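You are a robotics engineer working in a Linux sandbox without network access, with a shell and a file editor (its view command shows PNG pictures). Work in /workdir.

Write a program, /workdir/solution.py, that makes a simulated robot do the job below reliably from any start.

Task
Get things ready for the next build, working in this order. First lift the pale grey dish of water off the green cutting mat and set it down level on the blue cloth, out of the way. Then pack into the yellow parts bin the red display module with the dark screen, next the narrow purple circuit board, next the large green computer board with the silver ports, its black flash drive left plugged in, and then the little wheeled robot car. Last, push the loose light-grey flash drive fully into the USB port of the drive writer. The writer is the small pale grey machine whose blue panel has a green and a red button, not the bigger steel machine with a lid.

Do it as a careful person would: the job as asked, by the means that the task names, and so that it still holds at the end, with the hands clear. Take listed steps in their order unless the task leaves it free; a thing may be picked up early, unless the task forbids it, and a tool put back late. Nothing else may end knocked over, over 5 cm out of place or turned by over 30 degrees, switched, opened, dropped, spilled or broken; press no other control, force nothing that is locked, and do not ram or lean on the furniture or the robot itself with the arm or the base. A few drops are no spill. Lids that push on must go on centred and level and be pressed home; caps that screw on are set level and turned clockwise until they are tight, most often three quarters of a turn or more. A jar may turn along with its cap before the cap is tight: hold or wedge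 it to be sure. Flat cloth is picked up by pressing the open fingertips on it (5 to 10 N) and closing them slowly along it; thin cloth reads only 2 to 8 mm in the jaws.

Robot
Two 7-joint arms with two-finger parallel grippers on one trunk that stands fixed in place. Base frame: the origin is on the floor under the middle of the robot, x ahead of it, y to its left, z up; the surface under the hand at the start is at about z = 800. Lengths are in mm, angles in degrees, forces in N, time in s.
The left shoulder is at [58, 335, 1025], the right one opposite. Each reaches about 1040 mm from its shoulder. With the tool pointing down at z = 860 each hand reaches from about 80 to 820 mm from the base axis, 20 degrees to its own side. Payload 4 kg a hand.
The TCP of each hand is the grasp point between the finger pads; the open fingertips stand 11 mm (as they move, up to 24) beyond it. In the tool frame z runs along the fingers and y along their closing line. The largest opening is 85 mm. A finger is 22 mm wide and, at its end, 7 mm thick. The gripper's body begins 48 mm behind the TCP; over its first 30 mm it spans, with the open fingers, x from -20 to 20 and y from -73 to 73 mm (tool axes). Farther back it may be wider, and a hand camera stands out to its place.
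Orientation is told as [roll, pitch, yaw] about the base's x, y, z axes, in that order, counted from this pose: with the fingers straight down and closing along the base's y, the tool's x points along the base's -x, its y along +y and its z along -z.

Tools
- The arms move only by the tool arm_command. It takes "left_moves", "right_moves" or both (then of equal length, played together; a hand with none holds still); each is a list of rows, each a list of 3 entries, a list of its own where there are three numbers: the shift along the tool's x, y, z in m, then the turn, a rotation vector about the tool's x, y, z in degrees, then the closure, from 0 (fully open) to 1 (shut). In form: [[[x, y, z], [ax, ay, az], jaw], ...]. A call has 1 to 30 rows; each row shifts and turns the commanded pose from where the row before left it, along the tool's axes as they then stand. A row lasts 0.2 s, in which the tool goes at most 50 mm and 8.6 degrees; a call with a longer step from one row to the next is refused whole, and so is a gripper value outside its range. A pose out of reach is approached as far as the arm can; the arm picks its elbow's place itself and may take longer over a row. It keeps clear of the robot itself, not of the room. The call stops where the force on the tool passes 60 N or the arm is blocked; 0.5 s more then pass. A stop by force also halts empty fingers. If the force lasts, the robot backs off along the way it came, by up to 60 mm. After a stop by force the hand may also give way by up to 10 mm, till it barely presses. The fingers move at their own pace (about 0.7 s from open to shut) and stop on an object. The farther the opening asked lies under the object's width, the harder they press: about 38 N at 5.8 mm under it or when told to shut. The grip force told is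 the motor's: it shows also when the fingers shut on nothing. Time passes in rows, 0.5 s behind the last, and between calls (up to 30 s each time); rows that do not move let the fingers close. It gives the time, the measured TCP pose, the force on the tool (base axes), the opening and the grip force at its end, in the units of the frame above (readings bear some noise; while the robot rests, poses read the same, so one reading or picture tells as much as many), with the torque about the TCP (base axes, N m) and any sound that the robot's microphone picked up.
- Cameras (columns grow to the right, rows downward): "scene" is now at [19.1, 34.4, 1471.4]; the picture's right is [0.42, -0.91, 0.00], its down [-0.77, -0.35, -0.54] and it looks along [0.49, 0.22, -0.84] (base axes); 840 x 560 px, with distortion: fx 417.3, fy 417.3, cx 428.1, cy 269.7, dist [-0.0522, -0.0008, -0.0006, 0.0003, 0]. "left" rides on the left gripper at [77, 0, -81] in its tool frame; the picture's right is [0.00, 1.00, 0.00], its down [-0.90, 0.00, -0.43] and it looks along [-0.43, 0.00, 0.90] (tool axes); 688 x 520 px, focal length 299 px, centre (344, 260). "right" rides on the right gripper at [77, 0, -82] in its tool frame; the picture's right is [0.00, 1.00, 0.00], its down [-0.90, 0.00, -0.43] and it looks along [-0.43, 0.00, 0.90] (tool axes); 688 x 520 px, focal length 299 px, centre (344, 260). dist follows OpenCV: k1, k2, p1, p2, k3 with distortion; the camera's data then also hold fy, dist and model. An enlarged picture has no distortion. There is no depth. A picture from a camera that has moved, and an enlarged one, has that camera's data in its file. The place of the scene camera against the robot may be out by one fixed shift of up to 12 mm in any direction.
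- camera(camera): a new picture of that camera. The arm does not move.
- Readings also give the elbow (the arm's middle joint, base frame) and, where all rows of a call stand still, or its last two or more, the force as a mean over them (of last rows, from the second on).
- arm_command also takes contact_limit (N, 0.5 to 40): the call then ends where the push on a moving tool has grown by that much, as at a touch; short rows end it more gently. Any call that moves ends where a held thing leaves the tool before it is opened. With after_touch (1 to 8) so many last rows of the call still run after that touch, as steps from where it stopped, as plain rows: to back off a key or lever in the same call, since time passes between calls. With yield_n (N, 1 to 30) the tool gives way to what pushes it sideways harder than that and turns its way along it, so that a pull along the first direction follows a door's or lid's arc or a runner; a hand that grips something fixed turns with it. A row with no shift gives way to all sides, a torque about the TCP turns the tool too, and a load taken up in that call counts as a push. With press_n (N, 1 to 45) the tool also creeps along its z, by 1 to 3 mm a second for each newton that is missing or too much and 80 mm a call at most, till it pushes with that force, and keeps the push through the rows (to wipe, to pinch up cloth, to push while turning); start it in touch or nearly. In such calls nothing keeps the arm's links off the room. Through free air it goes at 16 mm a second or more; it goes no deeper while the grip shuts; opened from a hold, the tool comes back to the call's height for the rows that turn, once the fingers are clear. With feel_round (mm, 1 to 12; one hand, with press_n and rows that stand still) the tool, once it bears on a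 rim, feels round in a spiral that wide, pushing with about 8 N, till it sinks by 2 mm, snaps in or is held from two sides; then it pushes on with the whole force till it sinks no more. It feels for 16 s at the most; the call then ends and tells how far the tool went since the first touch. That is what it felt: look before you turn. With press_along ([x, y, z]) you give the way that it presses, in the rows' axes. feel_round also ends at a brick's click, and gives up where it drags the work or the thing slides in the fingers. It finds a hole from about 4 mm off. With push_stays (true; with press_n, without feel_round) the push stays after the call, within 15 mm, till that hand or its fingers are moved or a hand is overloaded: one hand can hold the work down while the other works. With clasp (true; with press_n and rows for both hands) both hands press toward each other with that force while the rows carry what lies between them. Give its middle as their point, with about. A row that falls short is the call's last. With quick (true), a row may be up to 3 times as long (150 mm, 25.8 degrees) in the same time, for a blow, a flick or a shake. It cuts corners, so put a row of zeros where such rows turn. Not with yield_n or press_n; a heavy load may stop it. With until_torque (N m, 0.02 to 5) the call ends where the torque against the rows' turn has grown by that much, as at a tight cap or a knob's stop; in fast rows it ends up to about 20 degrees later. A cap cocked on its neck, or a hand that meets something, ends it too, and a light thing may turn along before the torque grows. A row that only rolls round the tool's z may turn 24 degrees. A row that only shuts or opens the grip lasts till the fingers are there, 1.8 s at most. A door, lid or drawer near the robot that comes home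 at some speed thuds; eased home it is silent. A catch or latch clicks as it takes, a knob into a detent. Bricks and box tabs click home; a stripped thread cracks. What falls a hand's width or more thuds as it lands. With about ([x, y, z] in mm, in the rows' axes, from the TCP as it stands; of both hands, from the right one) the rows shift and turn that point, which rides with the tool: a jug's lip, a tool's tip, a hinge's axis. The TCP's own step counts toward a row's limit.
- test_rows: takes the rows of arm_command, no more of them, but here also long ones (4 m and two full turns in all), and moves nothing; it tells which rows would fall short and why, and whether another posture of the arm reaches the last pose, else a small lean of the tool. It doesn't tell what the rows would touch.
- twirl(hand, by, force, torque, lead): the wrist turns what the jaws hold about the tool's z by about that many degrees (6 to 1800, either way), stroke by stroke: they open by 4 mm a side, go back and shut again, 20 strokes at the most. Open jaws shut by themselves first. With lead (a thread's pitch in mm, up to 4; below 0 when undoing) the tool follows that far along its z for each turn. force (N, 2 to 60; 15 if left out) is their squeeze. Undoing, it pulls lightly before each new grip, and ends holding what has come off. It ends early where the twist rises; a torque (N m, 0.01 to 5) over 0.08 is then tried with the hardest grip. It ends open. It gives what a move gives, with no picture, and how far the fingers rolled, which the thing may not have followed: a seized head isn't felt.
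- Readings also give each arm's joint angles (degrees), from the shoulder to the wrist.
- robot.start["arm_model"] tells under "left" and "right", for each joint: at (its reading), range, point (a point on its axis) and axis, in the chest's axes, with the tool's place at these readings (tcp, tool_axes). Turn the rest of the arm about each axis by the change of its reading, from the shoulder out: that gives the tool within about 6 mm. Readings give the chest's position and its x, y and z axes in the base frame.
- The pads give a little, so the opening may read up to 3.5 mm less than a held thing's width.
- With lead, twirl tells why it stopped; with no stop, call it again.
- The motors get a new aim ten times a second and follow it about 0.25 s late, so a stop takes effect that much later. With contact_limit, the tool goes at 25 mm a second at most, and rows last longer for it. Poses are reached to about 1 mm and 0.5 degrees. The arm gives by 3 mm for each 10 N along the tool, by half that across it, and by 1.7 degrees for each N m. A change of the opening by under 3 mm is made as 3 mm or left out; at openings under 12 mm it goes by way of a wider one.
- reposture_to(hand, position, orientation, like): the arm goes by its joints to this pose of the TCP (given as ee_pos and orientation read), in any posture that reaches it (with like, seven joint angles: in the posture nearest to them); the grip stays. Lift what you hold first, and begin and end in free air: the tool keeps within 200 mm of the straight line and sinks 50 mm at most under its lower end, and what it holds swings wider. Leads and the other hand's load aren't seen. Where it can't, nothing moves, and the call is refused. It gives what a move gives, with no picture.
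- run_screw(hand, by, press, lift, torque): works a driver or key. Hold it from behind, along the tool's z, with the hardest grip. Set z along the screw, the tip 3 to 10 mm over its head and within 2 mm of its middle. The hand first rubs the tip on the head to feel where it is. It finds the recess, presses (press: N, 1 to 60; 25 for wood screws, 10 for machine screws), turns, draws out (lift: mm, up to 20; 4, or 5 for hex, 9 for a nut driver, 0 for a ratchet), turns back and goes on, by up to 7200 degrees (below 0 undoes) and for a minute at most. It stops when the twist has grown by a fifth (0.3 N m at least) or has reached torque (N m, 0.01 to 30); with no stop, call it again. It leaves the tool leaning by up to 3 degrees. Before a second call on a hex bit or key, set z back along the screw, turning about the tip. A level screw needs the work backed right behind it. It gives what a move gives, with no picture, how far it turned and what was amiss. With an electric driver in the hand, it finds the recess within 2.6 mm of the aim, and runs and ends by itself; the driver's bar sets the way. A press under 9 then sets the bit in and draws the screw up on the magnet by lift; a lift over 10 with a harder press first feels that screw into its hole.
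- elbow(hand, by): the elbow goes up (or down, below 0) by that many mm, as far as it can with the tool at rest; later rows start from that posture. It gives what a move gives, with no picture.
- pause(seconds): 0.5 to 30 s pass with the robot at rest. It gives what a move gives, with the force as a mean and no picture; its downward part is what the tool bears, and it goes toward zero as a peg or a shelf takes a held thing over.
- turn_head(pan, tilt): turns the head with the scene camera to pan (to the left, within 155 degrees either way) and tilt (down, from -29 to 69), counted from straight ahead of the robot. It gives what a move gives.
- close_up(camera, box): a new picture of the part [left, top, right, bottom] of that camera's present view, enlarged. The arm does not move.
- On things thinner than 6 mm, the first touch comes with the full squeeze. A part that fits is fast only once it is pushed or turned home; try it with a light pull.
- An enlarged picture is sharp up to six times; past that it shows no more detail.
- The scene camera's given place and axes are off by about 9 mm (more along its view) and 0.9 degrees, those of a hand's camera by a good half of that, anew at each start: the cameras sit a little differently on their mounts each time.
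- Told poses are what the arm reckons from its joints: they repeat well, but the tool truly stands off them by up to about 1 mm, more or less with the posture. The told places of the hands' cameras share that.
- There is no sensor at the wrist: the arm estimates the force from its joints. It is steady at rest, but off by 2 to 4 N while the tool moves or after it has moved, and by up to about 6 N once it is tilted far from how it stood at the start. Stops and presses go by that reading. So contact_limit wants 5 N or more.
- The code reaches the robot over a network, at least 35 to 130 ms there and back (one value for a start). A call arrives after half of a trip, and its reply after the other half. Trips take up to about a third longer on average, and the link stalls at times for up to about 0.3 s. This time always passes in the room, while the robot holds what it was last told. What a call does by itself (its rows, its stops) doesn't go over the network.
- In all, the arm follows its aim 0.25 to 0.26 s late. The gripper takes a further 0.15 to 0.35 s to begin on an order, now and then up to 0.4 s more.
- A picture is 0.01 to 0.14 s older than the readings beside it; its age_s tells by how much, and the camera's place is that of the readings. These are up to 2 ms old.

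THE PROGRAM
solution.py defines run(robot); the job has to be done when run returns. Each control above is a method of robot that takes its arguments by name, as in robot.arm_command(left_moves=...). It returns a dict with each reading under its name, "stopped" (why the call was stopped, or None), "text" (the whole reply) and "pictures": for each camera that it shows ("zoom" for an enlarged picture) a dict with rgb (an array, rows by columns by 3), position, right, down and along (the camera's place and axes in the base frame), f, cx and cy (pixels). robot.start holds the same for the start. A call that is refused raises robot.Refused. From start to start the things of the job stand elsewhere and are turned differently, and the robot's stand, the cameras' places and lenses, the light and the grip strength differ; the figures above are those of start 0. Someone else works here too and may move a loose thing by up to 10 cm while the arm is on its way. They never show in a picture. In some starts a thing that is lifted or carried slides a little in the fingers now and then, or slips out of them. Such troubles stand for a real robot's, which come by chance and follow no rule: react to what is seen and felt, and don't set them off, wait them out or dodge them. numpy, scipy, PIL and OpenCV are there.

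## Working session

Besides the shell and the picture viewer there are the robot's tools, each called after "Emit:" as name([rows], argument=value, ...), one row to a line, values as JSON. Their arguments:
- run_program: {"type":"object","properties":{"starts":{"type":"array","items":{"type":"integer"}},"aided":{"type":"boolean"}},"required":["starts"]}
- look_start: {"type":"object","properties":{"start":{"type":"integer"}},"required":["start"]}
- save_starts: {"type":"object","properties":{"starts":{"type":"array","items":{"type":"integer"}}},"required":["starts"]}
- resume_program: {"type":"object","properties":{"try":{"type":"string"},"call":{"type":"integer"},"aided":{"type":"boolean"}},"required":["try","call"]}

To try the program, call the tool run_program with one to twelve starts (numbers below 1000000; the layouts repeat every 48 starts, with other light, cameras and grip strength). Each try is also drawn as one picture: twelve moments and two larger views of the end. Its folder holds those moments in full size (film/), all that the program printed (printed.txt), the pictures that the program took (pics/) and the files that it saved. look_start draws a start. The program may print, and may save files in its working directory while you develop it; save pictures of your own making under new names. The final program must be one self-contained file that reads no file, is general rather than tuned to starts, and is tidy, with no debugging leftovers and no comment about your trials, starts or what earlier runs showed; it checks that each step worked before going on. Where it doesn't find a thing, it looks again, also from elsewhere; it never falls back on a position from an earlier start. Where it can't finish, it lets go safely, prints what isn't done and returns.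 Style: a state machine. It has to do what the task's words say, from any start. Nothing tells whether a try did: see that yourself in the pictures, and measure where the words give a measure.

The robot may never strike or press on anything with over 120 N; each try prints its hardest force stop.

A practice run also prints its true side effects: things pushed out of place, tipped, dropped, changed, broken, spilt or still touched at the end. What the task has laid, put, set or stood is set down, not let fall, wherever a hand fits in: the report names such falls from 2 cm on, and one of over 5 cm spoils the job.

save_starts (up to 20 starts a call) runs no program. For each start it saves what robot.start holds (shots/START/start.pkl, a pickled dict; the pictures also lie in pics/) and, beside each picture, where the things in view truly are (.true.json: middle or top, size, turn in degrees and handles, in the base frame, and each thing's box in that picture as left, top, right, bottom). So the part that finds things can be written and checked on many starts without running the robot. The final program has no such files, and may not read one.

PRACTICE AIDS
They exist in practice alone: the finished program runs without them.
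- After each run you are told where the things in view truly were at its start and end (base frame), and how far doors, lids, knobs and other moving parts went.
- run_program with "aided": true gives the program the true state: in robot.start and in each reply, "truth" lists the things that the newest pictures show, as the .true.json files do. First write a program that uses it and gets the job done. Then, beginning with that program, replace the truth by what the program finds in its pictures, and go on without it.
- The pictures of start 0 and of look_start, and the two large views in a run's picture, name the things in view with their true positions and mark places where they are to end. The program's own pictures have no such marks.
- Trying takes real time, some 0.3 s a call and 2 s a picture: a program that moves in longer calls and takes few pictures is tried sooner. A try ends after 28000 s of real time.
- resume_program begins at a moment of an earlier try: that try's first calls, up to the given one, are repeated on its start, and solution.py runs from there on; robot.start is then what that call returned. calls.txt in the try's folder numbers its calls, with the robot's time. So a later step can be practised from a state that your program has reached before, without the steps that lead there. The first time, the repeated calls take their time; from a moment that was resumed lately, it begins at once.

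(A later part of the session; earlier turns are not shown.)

```bash
cd /workdir && ls && wc -l src/*.py && cat build.sh
```

```text
__pycache__
bintest.py
build.sh
dbg.py
dd.py
dev.py
dtest.py
dv.py
lg
mock.py
mockrun.py
mont.py
pics
plan48.py
plan48.txt
rall.py
refine.py
runs
shots
solution.py
src
src_017
start0
summ.py
summ2.py
view
   206 src/a_base.py
   185 src/b_arm.py
   193 src/c_space.py
   248 src/d_sight.py
    71 src/e_shapes.py
   140 src/f_things.py
   149 src/g_hand.py
   562 src/h_job.py
    22 src/kin0.py
    24 src/x1.py
    31 src/x2.py
    26 src/x3.py
    23 src/x4.py
    51 src/x5.py
    42 src/x6.py
    92 src/x7.py
    52 src/xlib.py
    45 src/z_dev.py
  2162 total
#!/bin/bash
# ./build.sh dev [extra] | final
cd /workdir; F="src/a_base.py src/b_arm.py src/c_space.py src/d_sight.py src/e_shapes.py src/f_things.py src/g_hand.py src/h_job.py"
if [ "$1" = final ]; then cat $F | grep -v "#dev$" > solution.py; else cat $F src/z_dev.py $2 > solution.py; fi
python -m py_compile solution.py && wc -l solution.py
```

```bash
cd /workdir && cat src/a_base.py src/b_arm.py
```

```text
import collections
import copy
import functools
import itertools
import types

import cv2
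import numpy as np
from scipy.optimize import least_squares
from scipy.spatial.transform import Rotation

BENCH = 800.0
UP = np.array([0.0, 0.0, 1.0])
FINGERS_DOWN = np.diag([-1.0, 1.0, -1.0])


class Trouble(Exception):
    """A step did not go as planned; the state machine decides what comes next."""


# ---------------------------------------------------------------- poses (4 x 4 matrices)

def pose(position=(0, 0, 0), axes=np.eye(3)):
    result = np.eye(4)
    result[:3, :3] = axes
    result[:3, 3] = position
    return result


def turn(vector):
    """Rotation matrix of a rotation vector in degrees."""
    return Rotation.from_rotvec(vector, degrees=True).as_matrix()


def turn_between(a, b):
    """Rotation vector in degrees, in a's own axes, that leads from pose a to pose b."""
    return Rotation.from_matrix(a[:3, :3].T @ b[:3, :3]).as_rotvec(degrees=True)


def upright(x, y, z, yaw):
    return pose((x, y, z), turn((0, 0, yaw)))


def heading(p):
    return np.degrees(np.arctan2(p[1, 0], p[0, 0]))


def levelled(place):
    return upright(*place[:3, 3], heading(place))


def slant(place):
    return np.degrees(np.arccos(np.clip(place[2, 2], -1, 1)))


def apply(p, points):
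    return np.asarray(points, float) @ p[:3, :3].T + p[:3, 3]


def inverse(p):
    return pose(-p[:3, :3].T @ p[:3, 3], p[:3, :3].T)


def shifted(p, offset):
    """The pose moved along the base axes."""
    return pose(p[:3, 3] + offset, p[:3, :3])


def nudged(p, delta):
    """The pose moved along and turned about its own axes by a six-vector."""
    return p @ pose(delta[:3], turn(delta[3:]))


def distance(a, b):
    return np.linalg.norm(a[:3, 3] - b[:3, 3])


def angle(a, b):
    return np.linalg.norm(turn_between(a, b))


def unit(vector):
    return vector / np.linalg.norm(vector, axis=-1, keepdims=True)


def tool_axes(yaw, lean=0.0, toward=0.0):
    """Fingers down, turned by yaw, then leaned so that they point toward a compass direction."""
    hinge = np.array([np.sin(np.radians(toward)), -np.cos(np.radians(toward)), 0.0])
    return turn(lean * hinge) @ turn((0, 0, yaw)) @ FINGERS_DOWN


def blend(a, b, step, step_deg):
    """Evenly spaced poses on the straight way from a (left out) to b."""
    rotation = turn_between(a, b)
    count = int(max(1, np.ceil(distance(a, b) / step), np.ceil(np.linalg.norm(rotation) / step_deg)))
    return [pose(a[:3, 3] + t * (b[:3, 3] - a[:3, 3]), a[:3, :3] @ turn(t * rotation))
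            for t in np.arange(1, count + 1) / count]


# ---------------------------------------------------------------- pictures

class View:
    """One picture with its camera's told pose, and the pose that is believed."""

    def __init__(self, picture):
        self.rgb = np.asarray(picture["rgb"])
        axes = np.column_stack([picture["right"], picture["down"], picture["along"]])
        self.told = self.pose = pose(picture["position"], Rotation.from_matrix(axes).as_matrix())
        self.focal = np.array([picture["f"], picture.get("fy", picture["f"])])
        self.centre = np.array([picture["cx"], picture["cy"]]) - 0.5
        self.dist = np.array(picture.get("dist", np.zeros(5)), float)
        self.screens = []

    def tones(self):
        return tones(cv2.GaussianBlur(self.rgb, (0, 0), 0.6))

    def project(self, points):
        local = apply(inverse(self.pose), points)
        depth = np.maximum(local[..., 2], 1e-3)
        x, y = np.clip(local[..., 0] / depth, -2, 2), np.clip(local[..., 1] / depth, -2, 2)
        k1, k2, p1, p2, k3 = self.dist
        r = x * x + y * y
        radial = 1 + r * (k1 + r * (k2 + r * k3))
        bent = np.stack([x * radial + 2 * p1 * x * y + p2 * (r + 2 * x * x),
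                         y * radial + p1 * (r + 2 * y * y) + 2 * p2 * x * y], axis=-1)
        return bent * self.focal + self.centre

    def holds(self, pixels, margin=1):
        size = np.array(self.rgb.shape[1::-1])
        return np.all((pixels >= margin) & (pixels <= size - 1 - margin), axis=-1)

    def shows(self, points):
        """Which points are in the picture and not behind one of the blocks listed as screens."""
        seen = self.holds(self.project(points), 3)
        for block in self.screens:
            seen &= ~block.crossed(self.pose[:3, 3], points)
        return seen

    def flatten(self, frame, half, scale):
        """The picture laid onto the x-y plane of a frame (columns along x, rows along y)."""
        xs, ys = (np.arange(-h, h + 1e-6, 1 / scale) for h in np.broadcast_to(half, 2))
        grid = np.stack([*np.meshgrid(xs, ys), np.zeros((len(ys), len(xs)))], axis=-1)
        pixels = self.project(apply(frame, grid)).astype(np.float32)
        source = self.rgb
        surplus = self.focal[0] / distance(self.pose, frame) / scale
        if surplus > 1.5:
            source = cv2.GaussianBlur(source, (0, 0), 0.4 * surplus)
        flat = cv2.remap(source, pixels[..., 0], pixels[..., 1], cv2.INTER_LINEAR)
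        return flat, self.holds(pixels)


def crossing(origins, rays, seen):
    """Least-squares meeting points of rays (views x points x 3), and each ray's miss as seen from 250 mm."""
    across = (np.eye(3) - rays[..., :, None] * rays[..., None, :]) * seen[..., None, None]
    pull = np.einsum("vpij,vj->pi", across, origins)
    points = np.linalg.solve(across.sum(axis=0) + 1e-9 * np.eye(3), pull[..., None])[..., 0]
    return points, 250 * np.einsum("vpij,vpj->vpi", across, unit(points - origins[:, None]))


def shared_marks(views, frame, half=230, scale=1.2):
    """Rays, in each camera's own axes, to marks on the bench that several views show."""
    sift = cv2.SIFT_create(1500, contrastThreshold=0.015)
    found = []
    for view in views:
        flat, inside = view.flatten(frame, half, scale)
        inside = cv2.erode(inside.astype(np.uint8), np.ones((15, 15), np.uint8))
        keys, codes = sift.detectAndCompute(cv2.cvtColor(flat, cv2.COLOR_RGB2GRAY), inside)
        if len(keys) < 20:
            raise Trouble("a picture shows too little of the bench")
        found.append((np.array([key.pt for key in keys]) / scale - half, codes))
    first, first_codes = found[0]
    rays = np.zeros((len(views), len(first), 3))
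    seen = np.zeros((len(views), len(first)), bool)
    for k, (view, (places, codes)) in enumerate(zip(views, found)):
        unlike = np.sqrt(np.maximum((first_codes ** 2).sum(1)[:, None] + (codes ** 2).sum(1)
                                    - 2 * first_codes @ codes.T, 0))
        unlike[np.linalg.norm(first[:, None] - places, axis=2) > 45] = 1e4
        best = np.argsort(unlike, axis=1)[:, :2]
        nearest, second = np.take_along_axis(unlike, best, axis=1).T
        seen[k] = nearest < np.minimum(0.72 * second, 300)
        points = apply(frame, np.column_stack([places[best[:, 0]], np.zeros(len(first))]))
        rays[k] = unit(apply(inverse(view.pose), points))
    keep = seen.sum(axis=0) >= min(3, len(views))
    return rays[:, keep], seen[:, keep]


def calibrate(views, overview, frame):
    """Corrections of the hand camera's and the head camera's mounts under which all their views agree."""
    rays, seen = shared_marks([*views, overview], frame)

    def misses(delta):
        cameras = np.array([nudged(view.told, delta[:6]) for view in views] + [nudged(overview.told, delta[6:])])
        world = np.einsum("vij,vpj->vpi", cameras[:, :3, :3], rays)
        return crossing(cameras[:, :3, 3], world, seen)[1]

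    delta = np.zeros(12)
    firmness = np.repeat([0.05, 0.5, 0.03, 0.4], 3)
    for limit in (5.0, 2.5, 1.5):
        if seen.shape[1] < 25 or seen[-1].sum() < 8:
            raise Trouble("too few marks to calibrate the cameras")
        delta = least_squares(lambda d: np.r_[misses(d)[seen].ravel(), d * firmness],
                              delta, loss="soft_l1", f_scale=limit / 4).x
        good = np.linalg.norm(misses(delta), axis=2).max(axis=0) < limit
        rays, seen = rays[:, good], seen[:, good]
    return nudged(np.eye(4), delta[:6]), nudged(np.eye(4), delta[6:])

# ---------------------------------------------------------------- the arm's kinematics

class Chain:
    """Joint model of one arm, used to foresee reach, joint limits and where the links go."""

    def __init__(self, model, chest):
        self.at = np.array(model["at"])
        self.limits = np.array(model["range"])
        self.points = apply(chest, model["point"])
        self.axes = unit(np.array(model["axis"]) @ chest[:3, :3].T)
        axes = Rotation.from_matrix(np.array(model["tool_axes"]).T).as_matrix()
        self.tool = chest @ pose(model["tcp"], axes)
        self.shoulder = self.points[1]
        self.hand_length = np.linalg.norm(self.points[5] - self.tool[:3, 3])
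        self.span = np.linalg.norm(np.diff(self.points[1:6:2], axis=0), axis=1).sum()

    def forward(self, joints):
        """Tool pose, and a point on and the direction of each joint axis."""
        moved, points, axes = np.eye(4), [], []
        for point, axis, spin in zip(self.points, self.axes, turn(self.axes * (joints - self.at)[:, None])):
            points.append(apply(moved, point))
            axes.append(moved[:3, :3] @ axis)
            moved = moved @ pose(point - spin @ point, spin)
        return moved @ self.tool, np.array(points), np.array(axes)

    def track(self, joints, target, rounds=2, raise_elbow=0.0, drift=np.zeros(7)):
        """Smallest joint change that brings the tool to a nearby target; the last two arguments swing the elbow."""
        for _ in range(rounds):
            tool, points, axes = self.forward(joints)
            jacobian = np.vstack([np.cross(axes, tool[:3, 3] - points).T / 300, axes.T])
            error = np.r_[(target[:3, 3] - tool[:3, 3]) / 300,
                          tool[:3, :3] @ np.radians(turn_between(tool, target))]
            solver = jacobian.T @ np.linalg.inv(jacobian @ jacobian.T + 2e-4 * np.eye(6))
            wish = drift + np.r_[np.cross(axes[:3], points[3] - points[:3])[:, 2], np.zeros(4)] * raise_elbow / 400
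            change = solver @ error + wish - solver @ jacobian @ wish
            joints = joints + np.degrees(change / max(1.0, np.abs(change).max() / 0.5))
        return joints

    def slack(self, target):
        """How many mm the arm is short of being stretched out, with the tool at this pose."""
        wrist = target[:3, 3] - self.hand_length * target[:3, 2]
        return self.span - np.linalg.norm(wrist - self.shoulder)

    def leeway(self, joints):
        """Degrees to the nearest joint limit; the elbow's stretch is judged by slack instead."""
        room = np.minimum(joints - self.limits[:, 0], self.limits[:, 1] - joints)
        room[[0, 2, 4, 6]] -= 12
        room[3] = self.limits[3, 1] - joints[3]
        return room.min()

    def posture(self, target):
        """Joint angles for a tool pose with the elbow up, or None where there are none."""
        if self.slack(target) < 4:
            return None
        joints = self.track(np.array([0.0, 35, 0, 70, 0, 70, 0]), target, 12)
        joints = self.track(self.track(joints, target, 12, raise_elbow=0.8), target)
        options = []
        for flip_shoulder, flip_wrist in itertools.product((0, 1), repeat=2):
            option = joints + 180 * np.array([flip_shoulder, 0, flip_shoulder, 0, flip_wrist, 0, flip_wrist])
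            option[[1, 5]] *= [1 - 2 * flip_shoulder, 1 - 2 * flip_wrist]
            options.append((option + 180) % 360 - 180)
        joints = max(options, key=lambda q: 3 * min(self.leeway(q), 15) - 0.1 * np.abs(q[[0, 2, 4]]).sum())
        for _ in range(10):
            if abs(joints[6]) > 158:
                joints = self.track(self.track(joints, target, 1, drift=-0.3 * np.sign(joints) * np.eye(7)[6]), target)
        tool = self.forward(joints)[0]
        reached = distance(tool, target) < 3 and angle(tool, target) < 1
        return joints if reached and self.leeway(joints) > 0 else None


# ---------------------------------------------------------------- the robot

class Link:
    """The robot, and the newest readings it gave."""

    def __init__(self, robot):
        self.robot = robot
        self.start = robot.start
        self.readings = dict(robot.start)
        self.sounds = []

    def call(self, name, **arguments):
        try:
            reply = getattr(self.robot, name)(**arguments)
        except self.robot.Refused as refusal:
            raise Trouble(f"{name} was refused: {refusal}") from refusal
        self.readings.update(reply)
        self.sounds += [line for line in reply["text"].splitlines() if line.startswith("heard")]
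        return reply


class Camera:
    """A camera; one that rides on an arm is placed by the tool's reading, so that the two always agree."""

    def __init__(self, link, name, arm=None):
        self.link, self.name, self.arm = link, name, arm
        self.correction = np.eye(4)
        self.whole = View(link.start["pictures"][name])
        self.mount = inverse(arm.pose) @ self.whole.told if arm else None

    def placed(self, view):
        if self.arm:
            view.told = self.arm.pose @ self.mount
        view.pose = view.told @ self.correction
        return view

    def picture(self):
        self.whole = View(self.link.call("camera", camera=self.name)["pictures"][self.name])
        return self.placed(copy.copy(self.whole))

    def close_up(self, points):
        """An enlarged picture of the part of the view that holds these points."""
        size = np.array(self.whole.rgb.shape[1::-1])
        pixels = self.placed(self.whole).project(points)
        low, high = np.clip(pixels.min(axis=0), 0, size), np.clip(pixels.max(axis=0), 0, size)
        half = size / 2 * np.clip(((high - low) / size).max(), 1 / 6, 0.95)
        middle = np.clip((low + high) / 2, half, size - half)
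        box = [int(round(v)) for v in (*(middle - half), *(middle + half))]
        return self.placed(View(self.link.call("close_up", camera=self.name, box=box)["pictures"]["zoom"]))


class Arm:
    def __init__(self, link, side):
        self.link, self.side = link, side
        self.sign = 1 if side == "left" else -1
        chest = pose(link.readings["chest position"], np.array(link.readings["chest axes"]).T)
        self.chain = Chain(link.readings["arm_model"][side], chest)
        self.camera = Camera(link, side, self)
        self.closure = 0.0

    def read(self, name):
        return np.array(self.link.readings[f"{self.side}_{name}"], float)

    @property
    def pose(self):
        axes = Rotation.from_euler("xyz", self.read("orientation"), degrees=True).as_matrix()
        return pose(self.read("ee_pos"), axes @ FINGERS_DOWN)

    @property
    def joints(self):
        return self.read("joint angles")

    @property
    def width(self):
        return float(self.read("gripper_width"))

    def send(self, rows, **options):
        """Play rows of (shift in mm, turn in degrees); tells why they were stopped, if they were."""
        rows = [[[float(v) / 1000 for v in shift], [float(v) for v in spin], self.closure] for shift, spin in rows]
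        for first in range(0, len(rows), 30):
            reply = self.link.call("arm_command", **{f"{self.side}_moves": rows[first:first + 30]}, **options)
            if reply["stopped"]:
                return reply["stopped"]
        return None

    def follow(self, poses, rest=2, **options):
        rows = [(apply(inverse(a), b[:3, 3]), turn_between(a, b)) for a, b in zip([self.pose, *poses], poses)]
        return self.send(rows + [(np.zeros(3), np.zeros(3))] * rest, **options)

    def line(self, target, step=40, step_deg=8, **options):
        return self.follow(blend(self.pose, target, step, step_deg), **options)

    def set_width(self, width):
        self.closure = float(np.clip(1 - width / 85, 0, 1))
        self.follow([], rest=4)
        return self.width

    def reposture(self, target, joints):
        orientation = Rotation.from_matrix(target[:3, :3] @ FINGERS_DOWN).as_euler("xyz", degrees=True)
        return self.link.call("reposture_to", hand=self.side, position=target[:3, 3].tolist(),
                              orientation=orientation.tolist(), like=joints.tolist())["stopped"]

    def bulk(self):
        """Blocks round the hand and the links, for the other arm to keep clear of."""
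        points = self.chain.forward(self.joints)[1][[1, 3, 5]]
        blocks = [Block(self.pose, (-20, 20), (-73, 73), (-100, 24)), Block(self.pose, (-53, 96), (-48, 48), (-320, -83))]
        for start, end in zip(points, points[1:]):
            axes = Rotation.align_vectors([end - start], [UP])[0].as_matrix()
            blocks.append(Block(pose(start, axes), (0, 0), (0, 0), (-40, np.linalg.norm(end - start) + 40), rounding=52))
        return blocks

    def facing(self, point, axes, span):
        """The tool pose with these axes whose camera looks straight at a point from a distance."""
        return pose(point - axes @ apply(self.camera.mount, (0, 0, span)), axes)
```

```bash
cd /workdir && cat src/c_space.py src/d_sight.py
```

```text
# ---------------------------------------------------------------- free space

class Block:
    """A box given by its bounds in a frame; `rounding` widens it like a cylinder about its z."""

    def __init__(self, frame, xs, ys, zs, rounding=0.0):
        bounds = np.sort([xs, ys, zs], axis=1)
        self.pose = frame @ pose(bounds.mean(axis=1))
        self.half = np.diff(bounds, axis=1)[:, 0] / 2
        self.rounding = rounding

    def gaps(self, points):
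        """Signed distances of points from the block."""
        out = np.abs(apply(inverse(self.pose), points)) - self.half
        level = np.linalg.norm(np.maximum(out[..., :2], 0), axis=-1) + np.minimum(out[..., :2].max(axis=-1), 0)
        level, tall = level - self.rounding, out[..., 2]
        return np.hypot(np.maximum(level, 0), np.maximum(tall, 0)) + np.minimum(np.maximum(level, tall), 0)

    def crossed(self, origin, points):
        """Which of the straight lines from the origin to the points pass through the block."""
        start = apply(inverse(self.pose), origin)
        way = apply(inverse(self.pose), points) - start
        half = self.half + [self.rounding + 1, self.rounding + 1, 1]
        bounds = np.sort([(side * half - start) / np.where(way == 0, 1e-9, way) for side in (-1, 1)], axis=0)
        return np.maximum(bounds[0].max(axis=1), 0) < np.minimum(bounds[1].min(axis=1), 1)

    def outline(self, spacing):
        """Points along the block's edges."""
        if self.rounding:
            around = np.linspace(0, 2 * np.pi, 16, endpoint=False)
            heights = np.linspace(-self.half[2], self.half[2], int(self.half[2] / spacing) + 2)
            return apply(self.pose, [(self.rounding * np.cos(a), self.rounding * np.sin(a), z)
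                                     for a in around for z in heights])
        points = []
        for axis in range(3):
            ticks = [(-h, h) for h in self.half]
            ticks[axis] = np.linspace(-self.half[axis], self.half[axis], int(2 * self.half[axis] / spacing) + 2)
            points.extend(itertools.product(*ticks))
        return apply(self.pose, np.unique(points, axis=0))


def fingertip(width):
    """How far the fingertips stand beyond the TCP at an opening."""
    return float(np.interp(width, [0, 17, 34, 59, 72, 85], [24, 23.8, 22.7, 18.8, 15.5, 11]))


def hand_blocks(width, frame=np.eye(4)):
    """The gripper with its cameras, at an opening; the two pads come first."""
    tip, inner = fingertip(width), width / 2
    blocks = [Block(frame, (-11, 11), (s * inner, s * (inner + 7)), (tip - 38, tip)) for s in (1, -1)]
    for s in (1, -1):
        low, high = np.array([s * (inner + 24), tip - 55]), np.array([s * (56 + 0.05 * width), -64 - 0.32 * width])
        link = frame @ pose((0, *low), turn((np.degrees(np.arctan2(low[0] - high[0], high[1] - low[1])), 0, 0)))
        blocks += [Block(frame, (-9, 9), (s * (inner + 7), s * (inner + 13)), (tip - 46, tip - 6)),
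                   Block(frame, (-19, 19), (s * inner, s * (inner + 22)), (tip - 75, tip - 44)),
                   Block(link, (-14, 14), (-6, 6), (-6, np.linalg.norm(high - low) + 6))]
    camera = frame @ pose((77, 0, -84), turn((0, -25.5, 0)))
    return blocks + [Block(frame, (-20, 20), (-42, 42), (-105, -50)),
                     Block(frame, (-53, -30), (-15, 15), (-122, -83)),
                     Block(camera, (-13, 13), (-14, 14), (-29, -4)),
                     Block(frame, (37, 70), (-6, 6), (-128, -103)),
                     Block(frame, (30, 78), (-48, 48), (-168, -136)),
                     Block(frame, (0, 0), (0, 0), (-250, -100), rounding=38)]


def outline(blocks, spacing):
    return np.vstack([block.outline(spacing) for block in blocks])


def gap(blocks, points):
    return min((block.gaps(points).min() for block in blocks), default=np.inf)


class Pilot:
    """Takes one arm from pose to pose by routes that were checked against the room."""

    LINK_RADIUS = 52

    def __init__(self, arm, room):
        self.arm, self.room = arm, room
        self.load = np.zeros((0, 3))
        self.keep_level = False

    def body(self, width=None):
        """Points on the hand with its load, or on the bare hand at another opening."""
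        if width:
            return outline(hand_blocks(width), 25)
        return np.vstack([self.body(self.arm.width + 1), self.load])

    def clearance(self, joints, body, blocks):
        tool, points, _ = self.arm.chain.forward(joints)
        links = np.vstack([np.linspace(points[3], points[5], 8), np.linspace(points[5], points[6], 4)[1:-1]])
        return min(gap(blocks, apply(tool, body)), gap(blocks, links) - self.LINK_RADIUS)

    def rehearse(self, joints, poses, body=None, blocks=(), margin=0.0):
        """The joints at the end of these poses, or None where the arm would fall short or come too near."""
        chain = self.arm.chain
        least = min(-3.0, chain.leeway(joints) - 1)
        for target in poses:
            joints = chain.track(joints, target, 3)
            tool = chain.forward(joints)[0]
            if distance(tool, target) > 4 or angle(tool, target) > 2 or chain.leeway(joints) < least:
                return None
            if blocks and self.clearance(joints, body, blocks) < margin:
                return None
        return joints

    def stage(self, axes):
        """A pose with these axes in the open, in front of the arm's shoulder."""
        wrist = np.array([330.0, self.arm.sign * 300, 1100 - 260 * min(axes[2, 2], 0)])
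        return pose(wrist + self.arm.chain.hand_length * axes[:, 2], axes)

    def detours(self, start, goal):
        """Pairs of poses over the start and the goal, ever higher and nearer to the shoulder."""
        yield start, goal
        top = max(start[2, 3], goal[2, 3])
        for back, rise in ((0, 0), (0, 50), (60, 30), (60, 100), (0, 130), (130, 60), (130, 160), (220, 100), (220, 180)):
            yield [shifted(p, (top + rise - p[2, 3]) * UP + back * np.clip(p[0, 3] / 300 - 1, 0, 1)
                           * unit((self.arm.chain.shoulder - p[:3, 3]) * [1, 1, 0])) for p in (start, goal)]

    def routes(self, start, goal, postures):
        """Lists of waypoints, the plainest first; the middle part is straight in space or in the joints."""
        for over in self.detours(start, goal):
            yield [start, *over, goal]
            if angle(start, goal) > 30:
                ends = [self.rehearse(q, blend(p, o, 40, 8)) for q, p, o in zip(postures, (start, goal), over)]
                if ends[0] is not None and ends[1] is not None:
                    swing = [self.arm.chain.forward(q)[0] for q in np.linspace(*ends, 8)[1:-1]]
                    yield [start, over[0], *swing, over[1], goal]
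        for rise in (40, 120):
            yield [start, shifted(start, rise * UP), self.stage(start[:3, :3]), self.stage(goal[:3, :3]),
                   shifted(goal, rise * UP), goal]

    def route(self, joints, start, goal, step=40, step_deg=8):
        """Row poses of a clear way from start to goal and the joints at its end, or None."""
        body, blocks = self.body(), self.room.obstacles(self.arm)
        final = self.arm.chain.posture(goal)
        if final is None:
            return None
        margin = min(18, min(self.clearance(q, body, blocks) for q in (joints, final)) - 2)
        for waypoints in self.routes(start, goal, (joints, final)):
            poses = [p for a, b in zip(waypoints, waypoints[1:]) if a is not b for p in blend(a, b, step, step_deg)]
            end = self.rehearse(joints, poses, body, blocks, margin)
            if end is not None:
                return poses, end
        return None

    def travel(self, goal, step=40, step_deg=8):
        """Follow a clear route to the goal; tells whether there was one."""
        arm = self.arm
        way = self.route(arm.joints, arm.pose, goal, step, step_deg)
        stopped = way and arm.follow(way[0])
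        if stopped:
            raise Trouble(f"the {arm.side} arm was stopped on its way: {stopped}")
        return way is not None

    def unwind(self):
        """Go into the open and there, by the joints, into the arm's plainest posture."""
        arm = self.arm
        if not any(self.travel(self.stage(turn((0, 0, yaw)) @ arm.pose[:3, :3])) for yaw in (0, 45, -45, 90, -90)):
            raise Trouble(f"the {arm.side} arm finds no way into the open")
        home = self.stage(tool_axes(180))
        if arm.reposture(home, arm.chain.posture(home)):
            raise Trouble(f"the {arm.side} arm cannot change its posture")

    def go(self, goal, step=40, step_deg=8):
        arm, unwound = self.arm, self.keep_level
        for _ in range(4):
            if self.travel(goal, step, step_deg):
                if distance(arm.pose, goal) < 4 and angle(arm.pose, goal) < 2:
                    return
            elif not unwound:
                self.unwind()
                unwound = True
        raise Trouble(f"the {arm.side} arm finds no clear way")

    def usable(self, target, margin=12, width=None, alone=False):
        """Whether the arm can stand at a pose; alone, the other arm is taken to be out of the way."""
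        joints = self.arm.chain.posture(target)
        blocks = self.room.obstacles(None if alone else self.arm)
        return joints is not None and self.clearance(joints, self.body(width), blocks) >= margin

    def park(self):
        """Wait beside the head camera's view, in a plain posture."""
        arm = self.arm
        place = pose((270, arm.sign * 540, 1090), tool_axes(180))
        if distance(arm.pose, place) > 5 or angle(arm.pose, place) > 3:
            self.go(place)
        plain = arm.chain.posture(place)
        if np.abs(arm.joints - plain).max() > 70:
            arm.reposture(place, plain)



# ---------------------------------------------------------------- finding known shapes in pictures

# How far a fit may shift a thing along x, y, z and turn it about them.
SLIDING = (99, 99, 0.2, 0.1, 0.1, 99)
STANDING = (99, 99, 3, 1, 1, 99)
LYING = (99, 99, 8, 5, 5, 99)

Fit = collections.namedtuple("Fit", "pose rating delta normal")


def most_likely(fits):
    return max(fits, key=lambda fit: fit.rating)


class Face:
    """A level, rounded rectangle of one colour, as the top of a part that stands on the thing."""

    def __init__(self, xs, ys, z, colour, radius=0.0, corners=None, edges=True):
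        self.z, self.colour, self.edges = z, colour, edges
        if corners is None:
            arc = np.radians(np.linspace(0, 90, 6 if radius else 1))
            pivots = [(xs[1] - radius, ys[1] - radius), (xs[0] + radius, ys[1] - radius),
                      (xs[0] + radius, ys[0] + radius), (xs[1] - radius, ys[0] + radius)]
            corners = [(x + radius * np.cos(a), y + radius * np.sin(a))
                       for k, (x, y) in enumerate(pivots) for a in arc + k * np.pi / 2]
        self.corners = np.array(corners, float)

    def border(self, spacing):
        """Evenly spaced points round the face, and the border's direction at each."""
        loop = np.vstack([self.corners, self.corners[:1]])
        run = np.r_[0, np.cumsum(np.linalg.norm(np.diff(loop, axis=0), axis=1))]
        count = max(8, int(run[-1] / spacing))
        marks = (np.arange(count) + 0.5) * run[-1] / count
        behind, points, ahead = (np.column_stack([np.interp(marks + d, run, loop[:, 0]),
                                                  np.interp(marks + d, run, loop[:, 1]), np.full(count, self.z)])
                                 for d in (-0.05, 0, 0.05))
        return points, unit(ahead - behind)


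def disc(x, y, radius, z, colour):
    return Face((x - radius, x + radius), (y - radius, y + radius), z, colour, radius)


def sample(image, pixels):
    pixels = np.ascontiguousarray(pixels, np.float32).reshape(len(pixels), -1, 2)
    return cv2.remap(image, pixels[..., 0], pixels[..., 1], cv2.INTER_LINEAR, borderMode=cv2.BORDER_REPLICATE)


def tones(rgb):
    """Colour values on a scale on which an edge counts alike in light and in shade."""
    return 40 * np.log(np.asarray(rgb, np.float32) + 30)


def colour_gaps(found, expected):
    """By how much colours differ in tint, and in brightness."""
    off = np.log(found + 12.0) - np.log(expected + 12.0)
    light = off.mean(axis=-1)
    return np.linalg.norm(off - light[..., None], axis=-1), light


def edge_field(image):
    """Edge directions as doubled-angle vectors, of length near one wherever there is a clear edge."""
    smooth = cv2.GaussianBlur(tones(image), (0, 0), 0.9)
    gx, gy = (cv2.Sobel(smooth, -1, *order, scale=1 / 8) for order in ((1, 0), (0, 1)))
    xx, yy, xy = (gx * gx).sum(axis=2), (gy * gy).sum(axis=2), (gx * gy).sum(axis=2)
    return np.dstack([xx - yy, 2 * xy]) / (xx + yy + 9)[..., None]


class Shape:
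    """How a thing looks from above: faces in its own frame, whose origin is the middle of its underside."""

    least_shown = 0.2

    def __init__(self, faces, grain, slope=0.0, lines=()):
        self.grain, self.slope = grain, slope
        self.radius = max(np.linalg.norm(face.corners, axis=1).max() for face in faces)
        size = int(4 * self.radius) + 9
        self.owner = np.full((size, size), -1, np.int32)
        for k, face in enumerate(faces):
            cv2.fillPoly(self.owner, [np.round(16 * (2 * face.corners + size // 2)).astype(np.int32)], k, shift=4)
        self.tops = np.array([face.z for face in faces] + [-99.0])
        borders = [face.border(1.5 * grain) for face in faces if face.edges]
        for start, end in np.array(lines, float).reshape(-1, 2, 3):
            points = np.linspace(start, end, int(np.linalg.norm(end - start) / grain / 1.5) + 2)
            borders.append((points, np.tile(unit(end - start), (len(points), 1))))
        self.points, self.tangents = (self.tilted(np.vstack(part)) for part in zip(*borders))
        ticks = np.arange(-self.radius, self.radius, 2.3 * grain)
        grid = np.array(list(itertools.product(ticks, ticks)))
        owners = self.owner_at(grid)
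        inside = np.array([k >= 0 and faces[k].colour is not None for k in owners])
        self.spots = self.tilted(np.column_stack([grid, self.tops[owners]])[inside])
        self.colours = np.array([faces[k].colour for k in owners[inside]], float)
        self.weights = np.bincount(owners[inside])[owners[inside]] ** -0.6

    def tilted(self, points):
        return points + self.slope * points[:, :1] * UP

    def owner_at(self, points):
        size = len(self.owner)
        cells = np.clip(np.round(2 * points[..., :2] + size // 2).astype(int), 0, size - 1)
        return self.owner[cells[..., 1], cells[..., 0]]

    def exposed(self, points, eye):
        """Which points no higher part of the thing hides from an eye in the thing's frame."""
        way = points[:, None] + unit(eye - points)[:, None] * np.geomspace(2, 120, 14)[:, None]
        return np.all(self.tops[self.owner_at(way)] + self.slope * way[..., 0] < way[..., 2] + 0.3, axis=1)

    def shown(self, points, view, place):
        return self.exposed(points, apply(inverse(place), view.pose[:3, 3])) & view.shows(apply(place, points))

    def likeness(self, view, place):
        """From 0 to 1, how well the colours in the picture suit the thing at this pose."""
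        seen = self.shown(self.spots, view, place)
        if seen.sum() < 0.5 * self.least_shown * len(seen):
            return 0.0
        found = sample(view.rgb, view.project(apply(place, self.spots[seen])))[:, 0]
        tint, light = colour_gaps(found, self.colours[seen])
        light -= np.clip(np.median(light), -0.6, 0.5)
        return np.average(np.exp(-(tint / 0.3) ** 2 - (light / 0.7) ** 2), weights=self.weights[seen])

    def stencil(self, place, eye, level, size):
        """The thing's edges as an eye sees them against a level plane, for matching with an edge field."""
        seen = self.exposed(self.points, apply(inverse(place), eye))
        ends = apply(place, [self.points[seen], self.points[seen] + 0.1 * self.tangents[seen]])
        ends = ends + (level - ends[..., 2:]) * (eye - ends) / (eye[2] - ends[..., 2:])
        along = unit(ends[1] - ends[0])
        cells = np.clip(np.round(ends[0] / self.grain).astype(int) + size, 0, 2 * size)
        stencil = np.zeros((2 * size + 1, 2 * size + 1, 2), np.float32)
        np.add.at(stencil, (cells[:, 1], cells[:, 0]),
                  np.column_stack([along[:, 1] ** 2 - along[:, 0] ** 2, -2 * along[:, 0] * along[:, 1]]))
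        return stencil / int(seen.sum())

    def guesses(self, view, frame, half, turns, rest, count=40):
        """Poses on the plane of a frame at which the picture's edges run like the thing's, the likeliest first."""
        margin, level = self.radius + 20 * self.grain, np.median(apply(rest, self.points)[:, 2])
        half = self.grain * np.ceil((np.broadcast_to(half, 2) + margin) / self.grain)
        flat, inside = view.flatten(frame @ pose((0, 0, level)), half, 1 / self.grain)
        field = edge_field(flat) * cv2.erode(inside.astype(np.uint8), np.ones((5, 5), np.uint8))[..., None]
        size, eye = int(margin / self.grain) - 1, apply(inverse(frame), view.pose[:3, 3])
        step = np.degrees(1.8 * self.grain / self.radius)
        best, best_yaw = -1.0, 0.0
        for yaw in np.linspace(-turns, turns, int(2 * turns / step) + 2):
            score = cv2.matchTemplate(field, self.stencil(upright(0, 0, 0, yaw) @ rest, eye, level, size), cv2.TM_CCORR)
            best, best_yaw = np.maximum(score, best), np.where(score > best, yaw, best_yaw)
        rows, columns = np.nonzero(best == cv2.dilate(best, np.ones((5, 5), np.uint8)))
        found = []
        for k in np.argsort(-best[rows, columns])[:count]:
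            x, y = (np.array([columns[k], rows[k]]) + size) * self.grain - half
            for flip in (0, 180) if turns == 180 else (0,):
                place = frame @ upright(x, y, 0, best_yaw[rows[k], columns[k]] + flip) @ rest
                found.append((best[rows[k], columns[k]] * self.likeness(view, place), place))
        return [place for _, place in sorted(found, key=lambda pair: -pair[0])]

    def edges_near(self, view, place, reach):
        """For the thing's visible border points: the nearest clear edge across each, in pixels."""
        seen = self.shown(self.points, view, place)
        points = apply(place, self.points[seen])
        pixels = view.project(points)
        along = unit(view.project(points + 0.1 * self.tangents[seen] @ place[:3, :3].T) - pixels)
        across = along[:, ::-1] * [1, -1]
        scale = view.focal[0] / distance(view.pose, place)
        reach = max(1.5, reach * scale)
        offsets = np.linspace(-reach, reach, 25)
        width = max(0.7, 0.12 * self.grain * scale, reach / 8)
        profiles = [sum(sample(view.tones, (pixels + side * along)[:, None] + (offsets + d)[:, None] * across[:, None])
                        for side in np.array([-0.5, 0, 0.5]) * self.grain * scale) / 3 for d in (width, -width)]
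        strength = np.linalg.norm(profiles[0] - profiles[1], axis=2)
        peaks = (strength[:, 1:-1] >= strength[:, :-2]) & (strength[:, 1:-1] > strength[:, 2:])
        pick = 1 + np.argmax(peaks * strength[:, 1:-1] * np.exp(-(offsets[1:-1] / reach) ** 2), axis=1)
        before, top, after = (strength[np.arange(len(pick)), pick + d] for d in (-1, 0, 1))
        offset = offsets[pick] + (reach / 24) * np.clip((after - before) / (2 * top - before - after + 1e-6), -1, 1)
        weight = peaks.any(axis=1) * top ** 2 / (top ** 2 + 25)
        return self.points[seen], pixels + offset[:, None] * across, across / scale, weight, offset / scale

    def fit(self, views, place, play, pivot, delta=np.zeros(6)):
        """The pose nearby that suits the edges best; `play` is how far it may shift and turn in the pivot's axes."""
        mount, firmness = inverse(pivot) @ place, np.diag(1 / np.square(play))
        for reach in self.grain * np.array([2.5, 1.5, 1.0, 0.7]):
            found = [(view, *self.edges_near(view, nudged(pivot, delta) @ mount, reach)) for view in views
                     if self.shown(self.points, view, nudged(pivot, delta) @ mount).sum() > 8]
            for _ in range(3):
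                normal, pull = firmness, firmness @ delta
                places = [nudged(pivot, delta + d) @ mount for d in np.vstack([np.zeros(6), 0.01 * np.eye(6)])]
                for view, points, pixels, across, weight, _ in found:
                    misses = np.array([((view.project(apply(p, points)) - pixels) * across).sum(axis=1) for p in places])
                    slopes = (misses[1:] - misses[0]) / 0.01
                    pulls = slopes * weight / (1 + (misses[0] / (0.35 * reach)) ** 2) / self.grain ** 2
                    normal, pull = normal + pulls @ slopes.T, pull + pulls @ misses[0]
                delta = delta - np.linalg.solve(normal, pull)
        place = nudged(pivot, delta) @ mount
        return Fit(place, self.rating(views[0], place), delta, normal)

    def polish(self, views, place, play, pivot):
        """Fit, and fit again from both sides along the directions that the pictures pin down least."""
        best = self.fit(views, place, play, pivot)
        for _ in range(4):
            strengths, ways = np.linalg.eigh(best.normal)
            hops = [side * way * min(12 / np.sqrt(strength), 8) for strength, way in zip(strengths[:3], ways.T)
                    for side in (1, -1)]
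            other = most_likely(self.fit(views, place, play, pivot, best.delta + hop) for hop in hops)
            if other.rating < best.rating + 0.015:
                break
            best = other
        return best

    def rating(self, view, place):
        """From 0 to 1, how well the colours, and the edges of either direction, bear the pose out."""
        if self.shown(self.points, view, place).sum() < self.least_shown * len(self.points):
            return 0.0
        _, _, across, weight, offset = self.edges_near(view, place, 1.5 * self.grain)
        blur = np.hypot(0.5 * self.grain, 0.7 * distance(view.pose, place) / view.focal[0])
        across, met = unit(across), weight * np.exp(-(offset / blur) ** 2)
        found, expected = (np.linalg.det((across.T * share) @ across) for share in (met, 1.0))
        return np.sqrt(max(found, 0) / (expected + 5) * self.likeness(view, place))

    def find(self, view, frame, half, turns=180, rest=np.eye(4), play=STANDING, pivot=None):
        """The best fit within `half` of the frame's origin, for the thing lying on the frame's plane as `rest` says."""
        starts = [(place, play, place @ inverse(rest) if pivot is None else pivot)
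                  for place in [frame @ rest, *self.guesses(view, frame, half, turns, rest)[:4]]]
        start = max(starts, key=lambda start: self.fit([view], *start).rating)
        return (self.fit if play is SLIDING else self.polish)([view], *start)


class Slab(Shape):
    """A flat thing with two like faces, which may be seen from any side; `rims` are the faces whose sides show."""

    least_shown = 0.1

    def __init__(self, rims, faces, grain, thickness, lines):
        super().__init__(rims + faces, grain)
        self.middle = thickness / 2
        mirror = pose((0, 0, thickness), np.diag([1.0, 1.0, -1.0]))
        across = [np.linspace((x, y, mirror[2, 3] - z), (x, y, z), 5) for x, y, z in lines]
        self.points = np.vstack([self.points, apply(mirror, self.points), *across])
        self.tangents = np.vstack([self.tangents, self.tangents, np.tile(UP, (5 * len(lines), 1))])
        self.spots = np.vstack([self.spots, apply(mirror, self.spots)])
        self.colours, self.weights = np.vstack([self.colours] * 2), np.tile(self.weights, 2)
        for face in rims:
            points = face.border(2 * grain)[0] * [1, 1, 0] + self.middle * UP
            self.spots = np.vstack([self.spots, points])
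            self.colours = np.vstack([self.colours, np.tile(face.colour, (len(points), 1))])
            self.weights = np.r_[self.weights, np.full(len(points), len(points) ** -0.6)]

    def exposed(self, points, eye):
        way = points[:, None] + unit(eye - points)[:, None] * np.geomspace(1.2, 50, 14)[:, None]
        return np.all(np.abs(way[..., 2] - self.middle) > self.tops[self.owner_at(way)] - self.middle - 0.3, axis=1)
```

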